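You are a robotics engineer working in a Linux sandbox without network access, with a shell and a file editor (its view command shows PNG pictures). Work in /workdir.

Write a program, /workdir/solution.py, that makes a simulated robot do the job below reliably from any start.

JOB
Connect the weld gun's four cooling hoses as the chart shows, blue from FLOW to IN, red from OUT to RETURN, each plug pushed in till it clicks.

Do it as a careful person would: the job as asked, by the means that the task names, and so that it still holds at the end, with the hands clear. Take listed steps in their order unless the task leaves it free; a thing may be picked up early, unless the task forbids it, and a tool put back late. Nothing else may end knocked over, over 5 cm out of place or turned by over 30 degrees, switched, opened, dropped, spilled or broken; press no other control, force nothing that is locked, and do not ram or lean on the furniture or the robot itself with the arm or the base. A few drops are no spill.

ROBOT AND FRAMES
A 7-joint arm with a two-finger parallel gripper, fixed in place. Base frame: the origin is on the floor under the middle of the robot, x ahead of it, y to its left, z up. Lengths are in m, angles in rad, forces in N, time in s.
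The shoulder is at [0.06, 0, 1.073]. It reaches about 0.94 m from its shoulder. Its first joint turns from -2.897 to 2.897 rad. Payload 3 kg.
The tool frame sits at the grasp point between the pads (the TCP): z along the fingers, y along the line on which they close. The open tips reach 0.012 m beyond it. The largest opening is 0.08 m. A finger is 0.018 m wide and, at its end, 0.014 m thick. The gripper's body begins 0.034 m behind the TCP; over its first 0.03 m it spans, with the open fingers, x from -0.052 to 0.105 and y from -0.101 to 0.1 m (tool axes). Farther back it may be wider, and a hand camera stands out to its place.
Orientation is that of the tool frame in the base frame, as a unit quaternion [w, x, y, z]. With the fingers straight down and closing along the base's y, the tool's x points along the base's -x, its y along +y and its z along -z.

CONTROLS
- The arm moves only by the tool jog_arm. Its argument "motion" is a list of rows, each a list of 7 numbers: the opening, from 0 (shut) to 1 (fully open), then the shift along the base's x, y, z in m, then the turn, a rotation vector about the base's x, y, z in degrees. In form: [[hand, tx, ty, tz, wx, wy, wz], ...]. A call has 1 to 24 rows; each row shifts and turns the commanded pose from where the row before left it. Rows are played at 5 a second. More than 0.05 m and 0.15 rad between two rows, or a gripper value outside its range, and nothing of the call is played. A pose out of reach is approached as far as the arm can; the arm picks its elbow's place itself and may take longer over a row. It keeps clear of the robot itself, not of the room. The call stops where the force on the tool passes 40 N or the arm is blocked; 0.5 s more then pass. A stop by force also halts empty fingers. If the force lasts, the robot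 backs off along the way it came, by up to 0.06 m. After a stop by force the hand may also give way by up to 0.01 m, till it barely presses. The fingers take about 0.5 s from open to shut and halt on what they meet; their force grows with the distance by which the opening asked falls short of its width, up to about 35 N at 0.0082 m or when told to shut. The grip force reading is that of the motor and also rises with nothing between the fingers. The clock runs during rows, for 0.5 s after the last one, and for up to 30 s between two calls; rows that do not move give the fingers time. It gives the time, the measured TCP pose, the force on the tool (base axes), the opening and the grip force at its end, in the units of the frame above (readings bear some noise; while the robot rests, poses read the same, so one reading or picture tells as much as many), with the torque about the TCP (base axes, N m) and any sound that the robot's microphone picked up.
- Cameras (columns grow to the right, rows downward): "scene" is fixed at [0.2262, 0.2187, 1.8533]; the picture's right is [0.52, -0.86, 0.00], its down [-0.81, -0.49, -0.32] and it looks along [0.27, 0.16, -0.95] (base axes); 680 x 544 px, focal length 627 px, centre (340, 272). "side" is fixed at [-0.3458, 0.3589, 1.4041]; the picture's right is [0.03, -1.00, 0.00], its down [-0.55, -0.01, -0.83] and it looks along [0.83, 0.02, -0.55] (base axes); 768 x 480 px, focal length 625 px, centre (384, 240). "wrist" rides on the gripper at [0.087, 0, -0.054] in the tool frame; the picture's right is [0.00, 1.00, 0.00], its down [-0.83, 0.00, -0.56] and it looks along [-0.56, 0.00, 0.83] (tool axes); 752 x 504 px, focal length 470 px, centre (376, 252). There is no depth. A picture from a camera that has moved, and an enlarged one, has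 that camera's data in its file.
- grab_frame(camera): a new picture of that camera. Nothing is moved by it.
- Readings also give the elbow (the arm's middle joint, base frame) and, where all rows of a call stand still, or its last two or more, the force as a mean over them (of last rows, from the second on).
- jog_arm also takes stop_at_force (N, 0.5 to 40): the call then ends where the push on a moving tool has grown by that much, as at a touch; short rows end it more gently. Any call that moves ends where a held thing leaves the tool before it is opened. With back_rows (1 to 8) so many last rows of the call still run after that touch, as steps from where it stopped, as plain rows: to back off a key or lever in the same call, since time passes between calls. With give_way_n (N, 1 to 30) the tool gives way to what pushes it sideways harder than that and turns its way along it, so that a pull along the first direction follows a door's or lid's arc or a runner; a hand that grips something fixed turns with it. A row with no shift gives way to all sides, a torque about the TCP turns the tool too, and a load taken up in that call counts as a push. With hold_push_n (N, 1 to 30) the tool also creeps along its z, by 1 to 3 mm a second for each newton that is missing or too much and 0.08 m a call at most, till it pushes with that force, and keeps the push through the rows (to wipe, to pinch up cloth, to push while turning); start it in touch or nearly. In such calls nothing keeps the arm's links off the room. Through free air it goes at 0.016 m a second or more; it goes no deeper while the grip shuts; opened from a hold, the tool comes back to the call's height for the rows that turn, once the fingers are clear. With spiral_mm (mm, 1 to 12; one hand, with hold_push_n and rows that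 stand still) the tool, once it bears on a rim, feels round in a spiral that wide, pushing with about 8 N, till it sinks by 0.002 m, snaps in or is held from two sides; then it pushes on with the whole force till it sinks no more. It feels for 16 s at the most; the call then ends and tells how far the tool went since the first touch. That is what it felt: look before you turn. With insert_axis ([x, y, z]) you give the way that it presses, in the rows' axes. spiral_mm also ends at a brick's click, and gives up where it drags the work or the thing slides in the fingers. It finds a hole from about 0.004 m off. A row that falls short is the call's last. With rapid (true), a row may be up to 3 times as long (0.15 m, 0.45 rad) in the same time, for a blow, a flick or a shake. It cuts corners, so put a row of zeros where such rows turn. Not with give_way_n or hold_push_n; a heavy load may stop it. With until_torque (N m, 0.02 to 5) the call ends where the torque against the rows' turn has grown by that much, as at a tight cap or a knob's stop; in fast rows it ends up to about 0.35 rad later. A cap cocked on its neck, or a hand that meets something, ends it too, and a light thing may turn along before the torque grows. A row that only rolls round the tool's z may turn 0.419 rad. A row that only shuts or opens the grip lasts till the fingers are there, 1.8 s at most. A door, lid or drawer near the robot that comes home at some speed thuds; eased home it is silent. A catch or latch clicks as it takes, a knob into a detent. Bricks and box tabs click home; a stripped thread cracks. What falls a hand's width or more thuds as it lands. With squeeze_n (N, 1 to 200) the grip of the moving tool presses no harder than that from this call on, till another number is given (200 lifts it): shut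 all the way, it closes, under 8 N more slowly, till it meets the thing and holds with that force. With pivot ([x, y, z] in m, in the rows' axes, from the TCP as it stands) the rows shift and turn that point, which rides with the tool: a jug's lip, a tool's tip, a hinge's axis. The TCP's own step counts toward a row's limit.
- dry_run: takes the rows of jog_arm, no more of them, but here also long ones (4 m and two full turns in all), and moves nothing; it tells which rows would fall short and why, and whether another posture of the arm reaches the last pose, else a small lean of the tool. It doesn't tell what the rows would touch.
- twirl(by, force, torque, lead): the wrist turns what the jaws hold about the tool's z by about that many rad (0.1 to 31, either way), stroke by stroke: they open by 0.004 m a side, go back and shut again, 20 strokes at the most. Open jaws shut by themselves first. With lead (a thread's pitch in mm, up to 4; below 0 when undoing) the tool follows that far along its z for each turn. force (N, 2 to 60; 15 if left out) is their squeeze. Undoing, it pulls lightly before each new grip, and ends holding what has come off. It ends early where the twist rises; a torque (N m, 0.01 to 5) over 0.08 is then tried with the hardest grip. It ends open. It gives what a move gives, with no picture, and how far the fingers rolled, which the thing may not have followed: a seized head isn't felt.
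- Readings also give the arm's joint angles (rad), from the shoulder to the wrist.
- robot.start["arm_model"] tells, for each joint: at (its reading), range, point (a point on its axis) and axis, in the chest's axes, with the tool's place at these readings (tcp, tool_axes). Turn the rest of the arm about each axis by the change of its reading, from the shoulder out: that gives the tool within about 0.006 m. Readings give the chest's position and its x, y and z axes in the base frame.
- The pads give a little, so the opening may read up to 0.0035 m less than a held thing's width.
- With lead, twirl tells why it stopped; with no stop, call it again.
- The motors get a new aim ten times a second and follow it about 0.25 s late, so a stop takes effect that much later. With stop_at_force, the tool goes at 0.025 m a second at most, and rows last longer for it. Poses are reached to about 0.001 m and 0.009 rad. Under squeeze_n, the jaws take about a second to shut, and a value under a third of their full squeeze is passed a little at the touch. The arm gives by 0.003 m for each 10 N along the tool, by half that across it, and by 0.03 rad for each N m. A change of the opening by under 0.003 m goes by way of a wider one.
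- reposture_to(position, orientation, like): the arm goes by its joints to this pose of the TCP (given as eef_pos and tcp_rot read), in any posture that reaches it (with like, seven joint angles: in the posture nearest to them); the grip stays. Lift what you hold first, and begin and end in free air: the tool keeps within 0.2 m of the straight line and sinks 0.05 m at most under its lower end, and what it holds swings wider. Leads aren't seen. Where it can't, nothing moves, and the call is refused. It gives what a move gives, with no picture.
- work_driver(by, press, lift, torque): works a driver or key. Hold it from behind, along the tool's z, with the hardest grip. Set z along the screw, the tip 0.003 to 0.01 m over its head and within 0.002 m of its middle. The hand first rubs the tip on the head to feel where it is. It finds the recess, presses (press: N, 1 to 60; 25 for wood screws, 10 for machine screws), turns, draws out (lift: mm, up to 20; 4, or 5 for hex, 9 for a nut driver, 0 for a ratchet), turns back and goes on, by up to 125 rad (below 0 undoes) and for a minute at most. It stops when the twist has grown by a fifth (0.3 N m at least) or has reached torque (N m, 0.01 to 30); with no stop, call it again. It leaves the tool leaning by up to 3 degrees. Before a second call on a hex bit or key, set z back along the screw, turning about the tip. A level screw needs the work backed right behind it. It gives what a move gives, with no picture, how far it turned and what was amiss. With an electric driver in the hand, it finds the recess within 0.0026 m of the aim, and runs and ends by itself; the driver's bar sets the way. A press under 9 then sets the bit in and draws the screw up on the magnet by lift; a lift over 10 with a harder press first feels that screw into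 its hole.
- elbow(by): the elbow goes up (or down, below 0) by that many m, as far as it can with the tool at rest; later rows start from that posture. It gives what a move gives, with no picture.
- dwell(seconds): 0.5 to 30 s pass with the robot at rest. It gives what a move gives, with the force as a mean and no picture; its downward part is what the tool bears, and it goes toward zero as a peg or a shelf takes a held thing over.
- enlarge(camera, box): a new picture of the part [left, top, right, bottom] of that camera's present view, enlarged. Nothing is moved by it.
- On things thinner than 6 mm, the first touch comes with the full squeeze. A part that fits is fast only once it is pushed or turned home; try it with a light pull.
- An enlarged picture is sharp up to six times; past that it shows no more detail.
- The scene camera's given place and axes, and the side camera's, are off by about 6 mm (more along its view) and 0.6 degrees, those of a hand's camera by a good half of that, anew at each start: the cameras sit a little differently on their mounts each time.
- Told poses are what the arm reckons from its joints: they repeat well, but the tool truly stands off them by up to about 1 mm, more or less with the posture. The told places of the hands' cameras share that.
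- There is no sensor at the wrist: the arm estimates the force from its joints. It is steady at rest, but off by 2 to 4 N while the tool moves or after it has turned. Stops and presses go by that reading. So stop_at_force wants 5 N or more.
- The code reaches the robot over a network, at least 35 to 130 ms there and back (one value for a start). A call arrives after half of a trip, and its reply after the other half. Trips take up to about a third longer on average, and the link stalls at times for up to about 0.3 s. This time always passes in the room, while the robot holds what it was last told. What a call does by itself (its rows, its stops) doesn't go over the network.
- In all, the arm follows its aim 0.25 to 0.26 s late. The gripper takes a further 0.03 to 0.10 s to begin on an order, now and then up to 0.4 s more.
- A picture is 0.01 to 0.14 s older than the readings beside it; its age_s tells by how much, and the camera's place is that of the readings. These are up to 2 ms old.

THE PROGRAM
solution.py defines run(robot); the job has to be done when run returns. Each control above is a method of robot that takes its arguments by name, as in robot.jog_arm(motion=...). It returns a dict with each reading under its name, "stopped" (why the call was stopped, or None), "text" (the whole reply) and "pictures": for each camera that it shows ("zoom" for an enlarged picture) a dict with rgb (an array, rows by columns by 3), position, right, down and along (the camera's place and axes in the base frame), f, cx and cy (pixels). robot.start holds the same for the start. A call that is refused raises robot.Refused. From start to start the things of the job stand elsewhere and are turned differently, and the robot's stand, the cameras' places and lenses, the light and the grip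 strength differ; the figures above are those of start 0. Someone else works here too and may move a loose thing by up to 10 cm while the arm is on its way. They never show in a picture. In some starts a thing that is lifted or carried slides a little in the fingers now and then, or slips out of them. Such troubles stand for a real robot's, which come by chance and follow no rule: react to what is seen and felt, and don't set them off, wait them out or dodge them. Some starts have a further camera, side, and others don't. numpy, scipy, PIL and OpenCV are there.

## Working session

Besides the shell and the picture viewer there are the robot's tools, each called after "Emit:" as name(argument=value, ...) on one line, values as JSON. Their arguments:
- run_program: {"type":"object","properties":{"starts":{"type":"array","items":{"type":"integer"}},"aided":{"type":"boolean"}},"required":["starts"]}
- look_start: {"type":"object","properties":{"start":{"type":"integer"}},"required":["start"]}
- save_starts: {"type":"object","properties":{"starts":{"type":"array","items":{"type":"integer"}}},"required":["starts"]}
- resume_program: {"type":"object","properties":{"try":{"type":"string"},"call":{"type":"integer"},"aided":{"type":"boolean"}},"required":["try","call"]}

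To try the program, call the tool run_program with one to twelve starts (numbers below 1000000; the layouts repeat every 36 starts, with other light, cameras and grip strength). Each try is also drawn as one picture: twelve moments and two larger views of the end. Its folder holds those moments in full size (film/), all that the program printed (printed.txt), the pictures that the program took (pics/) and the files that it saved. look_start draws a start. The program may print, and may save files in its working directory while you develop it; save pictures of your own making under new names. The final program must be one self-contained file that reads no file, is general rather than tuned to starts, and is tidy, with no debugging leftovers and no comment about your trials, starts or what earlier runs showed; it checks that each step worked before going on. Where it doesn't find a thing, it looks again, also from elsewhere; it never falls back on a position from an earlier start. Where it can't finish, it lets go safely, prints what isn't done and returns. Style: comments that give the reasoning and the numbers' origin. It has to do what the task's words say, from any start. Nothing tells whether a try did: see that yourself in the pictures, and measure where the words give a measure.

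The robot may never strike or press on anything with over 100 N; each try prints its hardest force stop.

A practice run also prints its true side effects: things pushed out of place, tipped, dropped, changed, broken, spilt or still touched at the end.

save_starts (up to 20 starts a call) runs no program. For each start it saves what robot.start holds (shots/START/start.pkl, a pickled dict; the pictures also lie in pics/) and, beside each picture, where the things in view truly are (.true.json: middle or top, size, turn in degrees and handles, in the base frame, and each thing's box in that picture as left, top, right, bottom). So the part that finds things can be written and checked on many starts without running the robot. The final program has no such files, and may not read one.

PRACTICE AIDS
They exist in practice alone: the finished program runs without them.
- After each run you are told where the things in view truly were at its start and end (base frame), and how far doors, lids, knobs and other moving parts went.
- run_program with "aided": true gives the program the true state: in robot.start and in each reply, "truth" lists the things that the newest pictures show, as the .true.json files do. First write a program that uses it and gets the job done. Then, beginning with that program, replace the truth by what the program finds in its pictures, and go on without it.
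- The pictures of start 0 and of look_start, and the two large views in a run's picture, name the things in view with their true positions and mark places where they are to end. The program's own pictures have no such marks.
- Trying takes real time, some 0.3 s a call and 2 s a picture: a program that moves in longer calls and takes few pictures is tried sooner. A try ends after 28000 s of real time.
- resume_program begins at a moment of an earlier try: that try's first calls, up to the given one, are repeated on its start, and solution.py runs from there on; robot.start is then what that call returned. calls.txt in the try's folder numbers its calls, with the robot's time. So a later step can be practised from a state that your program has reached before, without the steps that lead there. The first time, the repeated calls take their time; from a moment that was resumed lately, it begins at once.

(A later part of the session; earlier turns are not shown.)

```bash
cd /workdir && ls . src dev && wc -l src/* && cat dev/build.sh dev/ed.py && cat src/10_geometry.py src/20_view.py src/30_sockets.py
```

```text
.:
dev
pics
runs
shots
solution.py
src
start0

dev:
base.py
build.sh
coarse.py
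ed.py
hooks.py
ld.py
lib.py
looks.py
m0.png
m1.png
m2.png
m3.png
m4.png
m5.png
mm.py
mont.py
surv.pkl
t1.py
t10.py
t11.py
t2.py
t3.py
t4.py
t5.py
t6.py
t7.py
t8.py
t9.py
tr.py
v.png
v1.png
zooms.py

src:
10_geometry.py
20_view.py
30_sockets.py
40_plugs.py
42_hold.py
45_hoses.py
50_arm.py
60_bench.py
65_eyes.py
68_plan.py
70_job.py
  105 src/10_geometry.py
   81 src/20_view.py
  106 src/30_sockets.py
  131 src/40_plugs.py
   21 src/42_hold.py
  103 src/45_hoses.py
   82 src/50_arm.py
   97 src/60_bench.py
  125 src/65_eyes.py
  168 src/68_plan.py
  185 src/70_job.py
 1204 total
#!/bin/bash
# build.sh [final]
cd /workdir
if [ "$1" = final ]; then cat src/*.py | grep -v '#DEV' > solution.py; else cat src/*.py dev/hooks.py > solution.py; fi
python3 -c "import solution" && wc -l solution.py
def sub(f,*pairs):
    f='/workdir/src/'+f;s=open(f).read()
    for a,b in zip(pairs[::2],pairs[1::2]):
        assert s.count(a)==1,(f,a,s.count(a))
        s=s.replace(a,b)
    open(f,'w').write(s)
def span(f,a,b,new):
    f='/workdir/src/'+f;s=open(f).read()
    assert s.count(a)==1,(f,a,s.count(a))
    i=s.index(a);j=s.index(b,i+1) if b else len(s)
    open(f,'w').write(s[:i]+new+s[j:])
import contextlib
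import itertools

import cv2
import numpy as np
from scipy import ndimage
from scipy.optimize import least_squares
from scipy.spatial.transform import Rotation

# ---------------------------------------------------------------- dimensions
# From the robot's description.
SHOULDER = np.array([0.06, 0.0, 1.073])
FULL_OPENING = 0.08
LENS = np.array([0.087, 0.0, -0.054])                 # hand camera, tool frame
LENS_AXES = np.array([[0.0, 1.0, 0.0], [-0.8269, 0.0, -0.5623], [-0.5623, 0.0, 0.8269]]).T
# The arm's foot, 0.333 under the shoulder, is about level with the bench. This only
# serves the first look; after it the bench's height follows from the sockets.
FOOT_LEVEL = SHOULDER[2] - 0.333

# Parts, measured in triangulated close-ups. A plug's place is the middle of the face
# of its brass collar, which meets the socket's top when the plug is home. Along its
# axis the nipple runs from 0 to NIPPLE, the collar back to -COLLAR, the coloured
# sleeve on to -PLUG_BACK.
PLUG_RADIUS, HOSE_RADIUS = 0.008, 0.003
NIPPLE, COLLAR, PLUG_BACK = 0.0145, 0.0075, 0.032
SLEEVE_STEPS = ((0.0078, 0.029), (0.0055, PLUG_BACK), (HOSE_RADIUS, 1.0))   # radius, reach
HOSE_LENGTH = 0.335                                   # between the backs of its plugs
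SOCKET_RADIUS = 0.011
MANIFOLD_PITCH = (0.072, 0.064)                       # port 1 to port 2, FLOW to RETURN
SOCKET_HEIGHT = {"FLOW": 0.061, "RETURN": 0.061, "transformer": 0.083, "gun": 0.067}

# The grip. At a slant near 45 degrees one grip both takes a lying plug and stands it
# upright, with the hand clear of the bench, and the camera sees the plug from the side.
SLANTS = (42.0, 35.0)
GRIP_BACK = 0.021                                     # the pads take the sleeve's middle
DEEPEST, SHALLOWEST = 0.004, 0.0095                   # the TCP's distance from the plug's axis
OPEN = 0.030                                          # 7 mm to spare on each side of a plug
ON_PLUG, ON_HOSE = (0.0125, 0.0175), (0.001, 0.009)   # what the opening reads; the pads give
PUSH = 22                                             # N; a plug goes home at about 13

# Heights over the bench. A connected hose arches to about 0.23.
TRAVEL = 0.33                                         # the empty hand
CRANE = 0.27                                          # a plug whose other end hangs free
SWING = 0.19                                          # a plug whose other end is seated
HOVER, LIFT = 0.10, 0.05                              # off a plug, before and after gripping
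POISE = 0.032                                         # a plug over its socket, for measuring
HANG_REACH = 0.13                                     # from a held plug to its hose's hanging end
FREE_REACH = 0.22                                     # from a socket to where that end is left

# What the chart shows, in the order of work. The hand is wide and comes from the front,
# so the RETURN row at the back is done first, and of each hose first the end that won't
# be in the way of the other.
CHART = (("red", "transformer OUT", "RETURN 1"), ("red", "gun OUT", "RETURN 2"),
         ("blue", "FLOW 1", "transformer IN"), ("blue", "FLOW 2", "gun IN"))

UP = np.array([0.0, 0.0, 1.0])


class Trouble(Exception):
    """A step didn't work; the message says what was seen or felt."""


# ------------------------------------------------------------------ geometry
def unit(v):
    v = np.asarray(v, float)
    return v / np.linalg.norm(v, axis=-1, keepdims=True)


def norm(v):
    return np.linalg.norm(v, axis=-1)


def level(degrees):
    """The level unit vector of that bearing."""
    return np.array([np.cos(np.radians(degrees)), np.sin(np.radians(degrees)), 0.0])


def bearing(v):
    return float(np.degrees(np.arctan2(v[1], v[0])))


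def wrap(degrees):
    return (degrees + 180.0) % 360.0 - 180.0


def turn(axis, degrees):
    return Rotation.from_rotvec(unit(axis) * np.radians(degrees)).as_matrix()


def rotvec(matrix):
    return Rotation.from_matrix(matrix).as_rotvec()


def angle(a, b):
    return float(np.degrees(np.arccos(np.clip(unit(a) @ unit(b), -1, 1))))


def at_height(point, z):
    return np.array([point[0], point[1], z])


def ramp(x, low, high):
    return np.clip((x - low) / (high - low), 0.0, 1.0)


# ------------------------------------------------------------------ pictures
def log_chroma(rgb):
    """log(R/G), log(G/B) and log G. The ratios don't change with brightness; the
    blur and the offset keep the grain of dark pixels out of them."""
    logs = np.log(cv2.GaussianBlur(np.asarray(rgb, np.float32), (0, 0), 0.6) + 8.0)
    return logs[..., 0] - logs[..., 1], logs[..., 1] - logs[..., 2], logs[..., 1]


def colour_cast(rgb):
    """A camera's cast, from a picture that the bench top (0.06, 0.17) mostly fills."""
    a, b, light = log_chroma(rgb)
    lit = light > np.percentile(light, 70) - 0.4
    return float(np.median(a[lit]) - 0.06), float(np.median(b[lit]) - 0.17)


class View:
    """A picture, its camera and maps (0 to 1) of how red, blue and brass it is.

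    In log chroma the parts lie at: blue (-0.5, -0.35), red (0.9, 0.2), brass
    (0.12, 0.5), copper (0.5, 0.5), bench (0.06, 0.17). The ramps run between these.
    """

    def __init__(self, picture, cast=(0.0, 0.0), mount=np.zeros(6)):
        self.f = picture["f"]
        self.centre = np.array([picture["cx"], picture["cy"]]) - 0.5   # of pixel indices
        self.told_place = np.array(picture["position"], float)
        self.told_axes = np.array([picture["right"], picture["down"], picture["along"]], float).T
        self.remount(mount)
        self.rgb = picture["rgb"]
        a, b, _ = log_chroma(self.rgb)
        a, b = a - np.float32(cast[0]), b - np.float32(cast[1])
        self.yellow = b - np.abs(a - 0.1)
        self.maps = {"blue": ramp(-a - b, 0.05, 0.55), "red": ramp(a - b, 0.14, 0.5),
                     "brass": ramp(self.yellow, 0.2, 0.38), "seen": np.ones_like(a)}

    def remount(self, mount):
        """Corrects the told camera by a shift and a turn in its own axes."""
        self.place = self.told_place + self.told_axes @ mount[:3]
        self.axes = self.told_axes @ Rotation.from_rotvec(mount[3:]).as_matrix()

    def pixels(self, points):
        local = (points - self.place) @ self.axes
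        return self.centre + self.f * local[..., :2] / np.maximum(local[..., 2:], 1e-3)

    def rays(self, pixels):
        slopes = (np.asarray(pixels, float) - self.centre) / self.f
        return unit(slopes @ self.axes[:, :2].T + self.axes[:, 2])

    def on_level(self, pixels, z):
        rays = self.rays(pixels)
        return self.place + rays * (z - self.place[2]) / np.minimum(rays[..., 2:], -0.02)

    def hide(self, corners):
        """Marks what a convex thing with these corners covers as not seen."""
        cv2.fillConvexPoly(self.maps["seen"], cv2.convexHull(self.pixels(corners).astype(np.int32)), 0.0)

    def sample(self, image, points):
        """The image (or the map of that name) where these points show; 0 outside."""
        image = self.maps[image] if isinstance(image, str) else image
        uv = self.pixels(points)
        return ndimage.map_coordinates(image, [uv[..., 1].ravel(), uv[..., 0].ravel()],
                                       order=1).reshape(uv.shape[:-1])


def hose_strip(view):
    """Rough middle and facing of the strip of bench where the hoses lie, or None."""
    kernel = np.ones((21, 21), np.uint8)              # drops wide red or blue things
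    thin = sum(cv2.morphologyEx(view.maps[c], cv2.MORPH_TOPHAT, kernel) for c in ("red", "blue"))
    points = view.on_level(np.argwhere(thin > 0.8)[:, ::-1], FOOT_LEVEL)
    points = points[norm((points - SHOULDER)[:, :2]) < 0.9]
    cells = np.unique(np.round(points / 0.015), axis=0) * 0.015
    if len(cells) < 25:                               # less than one hose
        return None
    _, facing, offset = max((np.sum(np.abs(cells @ level(a) - o) < 0.07), a, o)
                            for a in range(-180, 180, 3) for o in np.arange(0.25, 0.9, 0.02))
    ahead, right = level(facing), level(facing - 90)
    cells = cells[np.abs(cells @ ahead - offset) < 0.07]
    middle = ahead * np.mean(cells @ ahead) + right * np.mean(np.percentile(cells @ right, [3, 97]))
    return at_height(middle, FOOT_LEVEL), facing


# ------------------------------------------------------------------- sockets
def socket_marks(view, z):
    """Empty sockets in a view, as (pixel of the bore, colour of the band).

    The view is redrawn from above at about the sockets' height z, where a socket's
    top is a brass ring (radii 5 to 10 mm) round a bore that isn't brass.
    """
    cell = 0.001
    middle = view.on_level(view.centre, z)
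    steps = np.arange(-0.36, 0.36, cell)
    grid = middle + np.stack([*np.meshgrid(steps, steps), np.zeros((len(steps),) * 2)], -1)
    yellow = np.minimum(view.sample(view.yellow, grid), 0.45)
    dy, dx = np.mgrid[-9:10, -9:10] * cell
    radius, sector = np.hypot(dx, dy), np.floor(np.arctan2(dy, dx) / np.pi * 3) % 6

    def mean_over(part):
        return cv2.filter2D(yellow, -1, (part / part.sum()).astype(np.float32))

    ring = (radius > 0.006) & (radius < 0.0083)
    weakest = np.min([mean_over(ring & (sector == k)) for k in range(6)], axis=0)
    score = np.minimum(weakest - 0.1, weakest - mean_over(radius < 0.003))
    marks = []
    for i, j in np.argwhere((score > 0.12) & (score == ndimage.maximum_filter(score, 15))):
        bore = grid[i, j]
        # The bore's middle, to a fraction of a pixel: the centroid of what isn't brass.
        disc = np.stack([dx, dy, 0 * dx], -1)[radius < 0.009] * 0.75
        for _ in range(5):
            weight = 1 - ramp(view.sample(view.yellow, bore + disc), 0.4 * weakest[i, j], 0.85 * weakest[i, j])
            bore = bore + weight @ disc / (weight.sum() + 1e-6)
        # The band is 4 to 14 mm under the top; look at the side that faces the camera.
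        facing = bearing(view.place - bore)
        band = np.array([bore + SOCKET_RADIUS * level(facing + a) - UP * down
                         for a in (-35, 0, 35) for down in (0.007, 0.009, 0.011)])
        share, colour = max((view.sample(c, band).mean(), c) for c in ("red", "blue"))
        marks.append((view.pixels(bore), colour if share > 0.4 else None))
    return marks


def name_sockets(marks):
    """Names the eight sockets among rough sightings (point, colour), or returns None.

    The manifold is the rectangle with two blue FLOW and two red RETURN sockets. Seen
    from FLOW's side, as the chart is drawn, its ports 1 and the transformer are on the
    left, its ports 2 and the gun arm on the right. On both units IN is blue, OUT red.
    """
    groups = []
    for point, colour in marks:
        near = [g for g in groups if g[0] == colour and norm(np.mean(g[1], 0) - point) < 0.022]
        if near:
            near[0][1].append(point)
        elif colour:
            groups.append((colour, [point]))
    blue, red = ([np.mean(g[1], 0) for g in groups if g[0] == c] for c in ("blue", "red"))
    for flow1, flow2 in itertools.permutations(blue, 2):
        if abs(norm(flow2 - flow1) - MANIFOLD_PITCH[0]) > 0.008 or len(red) < 4:
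            continue
        right = unit(flow2 - flow1)
        ahead = np.cross(UP, right)
        found = {"FLOW 1": flow1, "FLOW 2": flow2}
        for port in "12":
            wanted = found["FLOW " + port] + ahead * MANIFOLD_PITCH[1]
            found.update({"RETURN " + port: p for p in red if norm(p - wanted) < 0.012})
        middle = (flow1 + flow2 + ahead * MANIFOLD_PITCH[1]) / 2
        for inlet, outlet in itertools.product(blue, red):
            side = ((inlet + outlet) / 2 - middle) @ right
            if 0.04 < norm(inlet - outlet) < 0.08 and abs(side) > 0.1:
                unit_name, way = ("gun", right) if side > 0 else ("transformer", -ahead)
                if angle(outlet - inlet, way) < 30:
                    found[unit_name + " IN"], found[unit_name + " OUT"] = inlet, outlet
        if len(found) == 8:
            return found
    return None


def adjust(sightings, rough):
    """Fits the sockets and the hand camera's mounting to all (view, marks) at once.

    Views from several bearings and heights separate the two. Returns the sockets, the
    mounting and the least number of views that agree on any one socket.
    """
    names = list(rough)
    fit = np.concatenate([np.zeros(6)] + [rough[n] for n in names])
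    for gate in (0.02, 0.004):                        # m; the second round drops strays
        pairs = []
        for view, marks in sightings:
            view.remount(fit[:6])
            for pixel, _ in marks:
                misses = norm(np.cross(fit[6:].reshape(-1, 3) - view.place, view.rays(pixel)))
                if misses.min() < gate:
                    pairs.append((view, int(misses.argmin()), pixel))

        def errors(x, begin=fit, pairs=pairs):
            for view, _ in sightings:
                view.remount(x[:6])
            places = x[6:].reshape(-1, 3)
            # Marks are good to 0.4 px; the mounting is told to about 4 mm and 0.4 degrees.
            return np.concatenate([(view.pixels(places[k]) - pixel) / 0.4 for view, k, pixel in pairs]
                                  + [x[:3] / 0.004, x[3:6] / 0.007, (x[6:] - begin[6:]) / 0.05])

        fit = least_squares(errors, fit, loss="soft_l1", x_scale=0.001).x
    for view, _ in sightings:
        view.remount(fit[:6])
    support = min(sum(k == n for _, k, _ in pairs) for n in range(len(names)))
    return dict(zip(names, fit[6:].reshape(-1, 3))), fit[:6], support
```

```bash
cd /workdir && cat src/40_plugs.py src/42_hold.py src/45_hoses.py src/50_arm.py
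```

```text
# --------------------------------------------------------------------- plugs
class Plug:
    """A plug's colour, place (see above), the way its tip points, and how well it showed."""

    def __init__(self, colour, place, way, socket=None):
        self.colour, self.place, self.way, self.socket = colour, place, way, socket
        self.score, self.hose, self.mate = 1.0, np.empty((0, 3)), None

    def along(self, distance):
        return self.place + np.multiply.outer(distance, self.way)


def plug_score(view, colour, place, way):
    """How much like a plug (up to 1) each of these poses looks in a view.

    A plug is twice as thick as its hose, and ends in brass. Two hoses side by side
    lack the brass, a socket's band the length.
    """
    side = unit(np.cross(way, view.place - place) + 1e-9)
    near = np.cross(side, way)

    def mean(name, spots):
        t, s, n = np.array(spots).T[..., None]
        points = place[..., None, :] + t * way[..., None, :] + s * side[..., None, :] + n * near[..., None, :]
        return view.sample(name, points).mean(-1)

    sleeve = mean(colour, [(t, s, n) for t in (-0.0105, -0.018, -0.0255)
                           for s, n in ((-0.0058, 0.0055), (0, 0.008), (0.0058, 0.0055))])
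    collar = mean("brass", [(-0.004, s, 0.007) for s in (-0.0045, 0, 0.0045)])
    flanks = mean(colour, [(t, s, 0) for t in (-0.012, -0.026) for s in (-0.011, 0.011)])
    hose = mean(colour, [(-0.036, 0, HOSE_RADIUS), (-0.041, 0, HOSE_RADIUS)])
    return sleeve ** 2 * (0.3 + 0.7 * np.minimum(collar * 1.5, 1)) * (1 - 0.5 * flanks) * (0.6 + 0.4 * hose)


def fit_plug(views, plug, bench_z):
    """Fits the outline of the sleeve and of the hose's root to the colour maps."""
    other = "red" if plug.colour == "blue" else "blue"
    across = unit(np.cross(plug.way, UP + 1e-3))
    turns = np.array([across, np.cross(plug.way, across)])
    patches = []
    for view in views:
        ends = view.pixels(plug.along(np.array([-0.004, -0.032])))
        reach = view.f * 0.013 / norm(plug.place - view.place)
        low = np.maximum(ends.min(0) - reach, 0).astype(int)
        high = np.minimum(ends.max(0) + reach, view.yellow.shape[::-1]).astype(int)
        uv = np.mgrid[low[0]:high[0], low[1]:high[1]].reshape(2, -1).T
        span = ends[1] - ends[0]
        share = np.clip((uv - ends[0]) @ span / (span @ span + 1e-9), 0, 1)
        uv = uv[norm(uv - ends[0] - share[:, None] * span) < reach]
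        uv = uv[view.maps[other][uv[:, 1], uv[:, 0]] < 0.5]       # another hose may hide it
        patches.append((view, view.rays(uv), view.maps[plug.colour][uv[:, 1], uv[:, 0]]))

    def pose(x):
        return plug.place + x[:3], unit(plug.way + x[3:] @ turns)

    def errors(x):
        place, way = pose(x)
        # One view tells the distance poorly; then it counts that a plug rests on the bench.
        lowest = min(place[2] + way[2] * NIPPLE - 0.002, place[2] - way[2] * 0.02 - PLUG_RADIUS)
        out = [[(lowest - bench_z) / 0.01], x[3:] / 0.3]
        for view, rays, seen in patches:
            # For each ray: its distance from the axis, and where along the axis it passes.
            offset, cos = view.place - place, rays @ way
            sin = np.sqrt(np.maximum(1 - cos ** 2, 0.02))
            miss = np.abs(rays @ np.cross(way, offset)) / sin
            passes = (offset @ way - cos * (rays @ offset)) / sin ** 2

            def run(radius):
                """How far along the axis a ray goes from that radius to where it passes."""
                return np.sqrt(np.maximum(radius ** 2 - miss ** 2, 0)) * cos / sin

            depth = np.max([np.minimum(radius - miss, sin * (passes + np.abs(run(radius)) + back))
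                            for radius, back in SLEEVE_STEPS], axis=0)
            depth = np.minimum(depth, sin * (run(PLUG_RADIUS) - passes - COLLAR))
            out.append(0.5 + 0.5 * np.tanh(depth * view.f / norm(offset)) - seen)
        return np.concatenate(out)

    fit = least_squares(errors, np.zeros(5), x_scale=[0.001] * 3 + [0.05] * 2, loss="soft_l1",
                        f_scale=0.5, max_nfev=30)
    return Plug(plug.colour, *pose(fit.x))


def find_plugs(views, colour, bench_z, seated):
    """The plugs of one colour, besides the seated ones, that two or more views show."""
    heights = bench_z + np.array([8, 15, 22, 29, 37, 46, 56, 67, 79, 92, 106, 122, 140]) / 1000
    ways = np.array([level(a) * np.cos(dip) - UP * np.sin(dip)
                     for a in range(0, 360, 15) for dip in np.radians([-20, 0, 25, 50, 75])])

    def judge(place, way):
        """Mean score in the views that have the whole plug in frame, and which these are."""
        framed = np.array([v.sample("seen", place) * v.sample("seen", place - way * 0.04) > 0.99
                           for v in views])
        scores = np.array([plug_score(v, colour, place, way) for v in views])
        # A pose must be borne out by more than one view, and the more the better.
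        return (scores * framed).sum(0) / (np.maximum(framed.sum(0), 2) + 0.25), framed

    plugs = list(seated)
    for view in views:
        # Seeds are the thickest places of the colour's area.
        thickness = cv2.distanceTransform((view.maps[colour] > 0.5).astype(np.uint8), cv2.DIST_L2, 5)
        peaks = np.argwhere((thickness > 3) & (thickness == ndimage.maximum_filter(thickness, 9)))
        tried = []
        for row, column in sorted(peaks, key=lambda p: -thickness[p[0], p[1]]):
            pixel, size = np.array([column, row]), thickness[row, column]
            middles = np.array([view.on_level(pixel, z) for z in heights])
            radii = size * ((middles - view.place) @ view.axes[:, 2]) / view.f
            middles = np.array([m for m, r in zip(middles, radii) if 0.006 < r < 0.0135])
            known = tried + [view.pixels(p.along(-0.02)) for p in plugs if p.score > 0.7]
            if not len(middles) or any(norm(pixel - k) < 1.3 * size for k in known):
                continue
            tried.append(pixel)
            places = middles[:, None, None] + np.array([0.014, 0.02, 0.026])[:, None, None] * ways
            all_ways = np.broadcast_to(ways, places.shape).reshape(-1, 3)
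            places = places.reshape(-1, 3)
            afloat = np.abs(places[:, 2] - bench_z - 0.01)        # breaks ties toward the bench
            best = np.argmax(judge(places, all_ways)[0] - afloat - 0.03 * np.abs(all_ways[:, 2]))
            plug = Plug(colour, places[best], all_ways[best])
            for least in (0.3, 0.4):
                score, framed = judge(plug.place, plug.way)
                if score > least:
                    plug = fit_plug([v for v, ok in zip(views, framed) if ok], plug, bench_z)
            plug.score = float(judge(plug.place, plug.way)[0])
            if plug.score > 0.45:
                plugs.append(plug)
    kept = []
    for plug in sorted(plugs, key=lambda p: -p.score):
        if all(norm(plug.along(-0.02) - p.along(-0.02)) > 0.012 for p in kept):
            kept.append(plug)
    return [p for p in kept if not p.socket]


class Hold:
    """How a plug sits in the hand: the slant of its axis from the tool's x toward the
    tool's z, in degrees, and its place in the tool frame."""

    def __init__(self, slant, shallow=0.0075, place=None):
        cos, sin, _ = level(slant)
        self.slant, self.way = slant, np.array([cos, 0.0, sin])
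        self.toward_hand = np.array([sin, 0.0, -cos])
        self.place = self.way * GRIP_BACK - self.toward_hand * shallow if place is None else place

    def pose(self, stance):
        """The tool's pose that puts the plug at that place, its tip on that heading and
        dipping by that much. side is the hand's bearing once the plug is stood upright."""
        place, (heading, dip, side) = stance[:3], stance[3:]
        lean = turn(level(heading - 90), 90 - dip)
        way, toward_hand = lean @ -UP, lean @ level(side)
        axes = (np.array([way, toward_hand, np.cross(way, toward_hand)]).T
                @ np.array([self.way, self.toward_hand, np.cross(self.way, self.toward_hand)]))
        return place - axes @ self.place, axes


def trace_hose(views, plug, bench_z):
    """Points along the hose, from the back of this plug to the back of its other one.

    A beam search in space: each step may bend a little, and gains by how much of the
    hose's colour the views show there. So it passes crossings and hidden stretches.
    """
    steps = 42
    # A hose is about 5 px wide in these views; a plug's wider patch counts for less.
    ridges = [np.maximum(1.5 * cv2.GaussianBlur(m, (0, 0), 1.3) - cv2.GaussianBlur(m, (0, 0), 5.0), 0)
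              for m in (v.maps[plug.colour] for v in views)]
    bends = np.array([(0.0, 0.0)] + [size * level(a)[:2] for size in (0.15, 0.36) for a in range(0, 360, 45)])
    paths, ways, scores = plug.along(-PLUG_BACK)[None, None], -plug.way[None], np.zeros(1)
    for _ in range(steps):
        across = unit(np.cross(ways, UP + 1e-3))
        ahead = unit(ways[:, None] + bends @ np.stack([across, np.cross(ways, across)], 1))
        tips = paths[:, -1:] + ahead * HOSE_LENGTH / steps
        shown = sum(v.sample(r, tips) for v, r in zip(views, ridges))
        framed = sum(v.sample("seen", tips) for v in views)
        # Where one view alone leaves the height open, a hose is taken to sag to the bench.
        height = tips[..., 2] - bench_z
        unlikely = norm(bends) ** 2 + np.maximum(height, -200 * height)
        total = (scores[:, None] + (shown / (framed + 0.25)) ** 2 - unlikely).ravel()
        order = np.argsort(-total)[:2000]
        # Keeping only the best path into each 2 mm cell keeps the beam wide.
        cells = np.round(tips.reshape(-1, 3)[order] / 0.002) @ [1, 1e4, 1e8]
        keep = order[np.sort(np.unique(cells, return_index=True)[1])[:300]]
        paths = np.concatenate([paths[keep // len(bends)], tips.reshape(-1, 1, 3)[keep]], 1)
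        ways, scores = ahead.reshape(-1, 3)[keep], total[keep]
    return paths[0]


def pair_up(plugs):
    """Gives each plug its mate, the plug at its hose's other end. Pairs whose traces agree
    both ways come first; a trace may have strayed where its hose was hidden."""
    pairs = []
    for one, other in itertools.combinations(plugs, 2):
        misses = [norm(a.hose[-6:] - b.along(-PLUG_BACK)).min() for a, b in ((one, other), (other, one))]
        if one.colour == other.colour and min(misses) < 0.025:
            pairs.append((np.minimum(misses, 0.05).sum(), one, other))
    for _, one, other in sorted(pairs, key=lambda pair: pair[0]):
        if one.mate is None and other.mate is None:
            one.mate, other.mate = other, one
            good, poor = sorted((one, other), key=lambda p: norm(p.hose[-1] - p.mate.along(-PLUG_BACK)))
            poor.hose = good.hose[::-1]


def sharpest(line, near):
    """Where a line of RGB pixels changes most, within 4 px of `near`. An edge in the colour
    maps lies too far to its darker side; this one doesn't."""
    change = norm(ndimage.gaussian_filter1d(line, 1.2, axis=0, order=1))
    spots = np.clip(near + np.arange(-4, 5), 0, len(line) - 1)
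    return float(np.average(spots, weights=change[spots] ** 4 + 1e-9))


def held_plug(view, colour, tcp, axes):
    """How a plug sits between the pads, from a close-up: a Hold, or None if none shows.

    The pads keep its axis in the tool's x-z plane. The seam between sleeve and collar
    is a circle: its row gives the place, its bow the slant, and the collar's width
    gives the distance.
    """
    sleeve = view.maps[colour]
    column, half = int(view.pixels(tcp)[0]), view.f * PLUG_RADIUS / norm(tcp - view.place)
    span = int(0.6 * half)
    below, above = (ndimage.uniform_filter1d(m[:, column - span:column + span].mean(1), span)
                    for m in (sleeve, view.maps["brass"]))
    seam = np.minimum(above[:-span], below[span:] - below[:-span]) + 0.2 * below[span:]
    row = int(seam.argmax()) + span // 2
    if seam.max() < 0.5 or not span < row < len(sleeve) - span:
        return None
    column = int(ndimage.center_of_mass(sleeve[row:row + span, column - 2 * span:column + 2 * span])[1]
                 + column - 2 * span)
    columns = column + (np.linspace(-0.75, 0.75, 31) * half).astype(int)
    change = ndimage.gaussian_filter(sleeve - view.maps["brass"], 2.0, order=(1, 0))
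    rows = row - span + change[row - span:row + span, columns].argmax(0)
    rows = [sharpest(view.rgb[:, c - 2:c + 3].mean(1), r) for c, r in zip(columns, rows)]
    rim = int(np.median(rows[:3] + rows[-3:]))
    collar = slice(max(rim - span, 0), max(rim - span // 3, 1))
    rise = ndimage.gaussian_filter1d(view.yellow[collar].mean(0), 1.5, order=1)
    _, left, right = max((rise[column + off - reach] - rise[column + reach], column + off - reach, column + reach)
                         for reach in range(int(0.8 * half), int(1.15 * half)) for off in range(-16, 17))
    left, right = (sharpest(view.rgb[collar].mean(0), edge) for edge in (left, right))
    on_seam = view.rays(np.c_[columns, rows])
    on_flanks = view.rays([(left, rim - span // 2), (right, rim - span // 2)])

    def errors(x):
        way, offset = axes @ Hold(x[3]).way, view.place - tcp - axes @ x[:3]
        flanks = np.abs(unit(np.cross(on_flanks, way)) @ offset) - PLUG_RADIUS
        # Where the seam's rays meet the plug's side, and how far along its axis that is.
        ray, eye = on_seam - np.outer(on_seam @ way, way), offset - way * (offset @ way)
        a, b = norm(ray) ** 2, ray @ eye
        length = (-b - np.sqrt(np.maximum(b ** 2 - a * (eye @ eye - PLUG_RADIUS ** 2), 0))) / a
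        return np.r_[offset @ way + length * (on_seam @ way) + COLLAR, 3 * flanks] / 0.0001

    usual = Hold(SLANTS[0])
    fit = least_squares(errors, np.r_[usual.place, usual.slant], x_scale=[0.001] * 3 + [3], loss="soft_l1")
    if np.median(np.abs(fit.fun)) > 1.5 or abs(fit.x[1]) > 0.004:
        return None
    hold = Hold(fit.x[3], place=fit.x[:3] * [1, 0, 1])
    hold.raw = fit.x, np.median(np.abs(fit.fun)), columns, rows, left, right, rim  #DEV
    return hold


# ----------------------------------------------------------------------- arm
class Arm:
    """The robot's controls, in terms of poses: (place of the TCP, tool axes as columns)."""

    def __init__(self, robot):
        self.robot, self.reading = robot, robot.start
        self.opening = min(robot.start["width"], FULL_OPENING)
        self.heard = ""

    @property
    def place(self):
        return np.array(self.reading["eef_pos"], float)

    @property
    def axes(self):
        return Rotation.from_quat(np.roll(self.reading["tcp_rot"], -1)).as_matrix()

    def call(self, control, **arguments):
        try:
            reply = getattr(self.robot, control)(**arguments)
        except self.robot.Refused as refusal:
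            raise Trouble("%s was refused: %s" % (control, refusal)) from refusal
        self.reading = {**self.reading, **reply}
        self.heard += str(reply.get("heard") or "")
        dev_reply(control, reply)  #DEV
        return reply

    def rows(self, poses, step, swing):
        rows, place, axes = [], self.place, self.axes
        for next_place, next_axes in poses:
            shift, twist = next_place - place, np.degrees(rotvec(next_axes @ axes.T))
            count = int(max(norm(shift) / step, norm(twist) / swing)) + 1
            rows += [[self.opening / FULL_OPENING, *(shift / count).tolist(), *(twist / count).tolist()]] * count
            place, axes = next_place, next_axes
        return rows

    def still(self, count):
        return [[self.opening / FULL_OPENING] + [0.0] * 6] * count

    def move(self, *poses, step=0.04):
        """Goes through the poses, by that many m a row, and settles at the last."""
        rows = self.rows(poses, step, 8.0) + self.still(1)
        for first in range(0, len(rows), 24):
            reply = self.call("jog_arm", motion=rows[first:first + 24])
            if reply["stopped"]:
                raise Trouble("a move was cut short: " + reply["stopped"])

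    def feel_to(self, pose):
        """Goes slowly toward the pose and ends at a touch; tells how far short it ended."""
        self.call("jog_arm", motion=self.rows([pose], 0.003, 8.0)[:24], stop_at_force=7)
        return norm(self.place - pose[0])

    def reaches(self, poses):
        try:
            return "would fall short" not in self.call("dry_run", motion=self.rows(poses, 4.0, 360.0))["text"]
        except Trouble:                   # a way too long to be tried is too long to be taken
            print("dry refused")  #DEV
            return False

    def grip(self, opening):
        self.opening = opening
        return self.call("jog_arm", motion=self.still(2))["width"]

    def picture(self, camera="wrist"):
        return self.call("grab_frame", camera=camera)["pictures"][camera]

    def square_up(self, toward, z):
        """Takes a plain posture, elbow up and fingers down, at that height and toward a point.

        Rows let the elbow drift, so each piece of work begins from here.
        """
        facing = bearing(toward - SHOULDER)
        place = at_height(SHOULDER + 0.45 * level(facing), z)
        axes = np.array([-level(facing), level(facing + 90), -UP]).T
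        try:
            self.call("reposture_to", position=place.tolist(),
                      orientation=np.roll(Rotation.from_matrix(axes).as_quat(), 1).tolist(),
                      like=[float(np.radians(facing)), -0.2, 0.0, 2.3, 0.0, 0.9, 0.0])
        except Trouble:
            self.move((place, axes))
```

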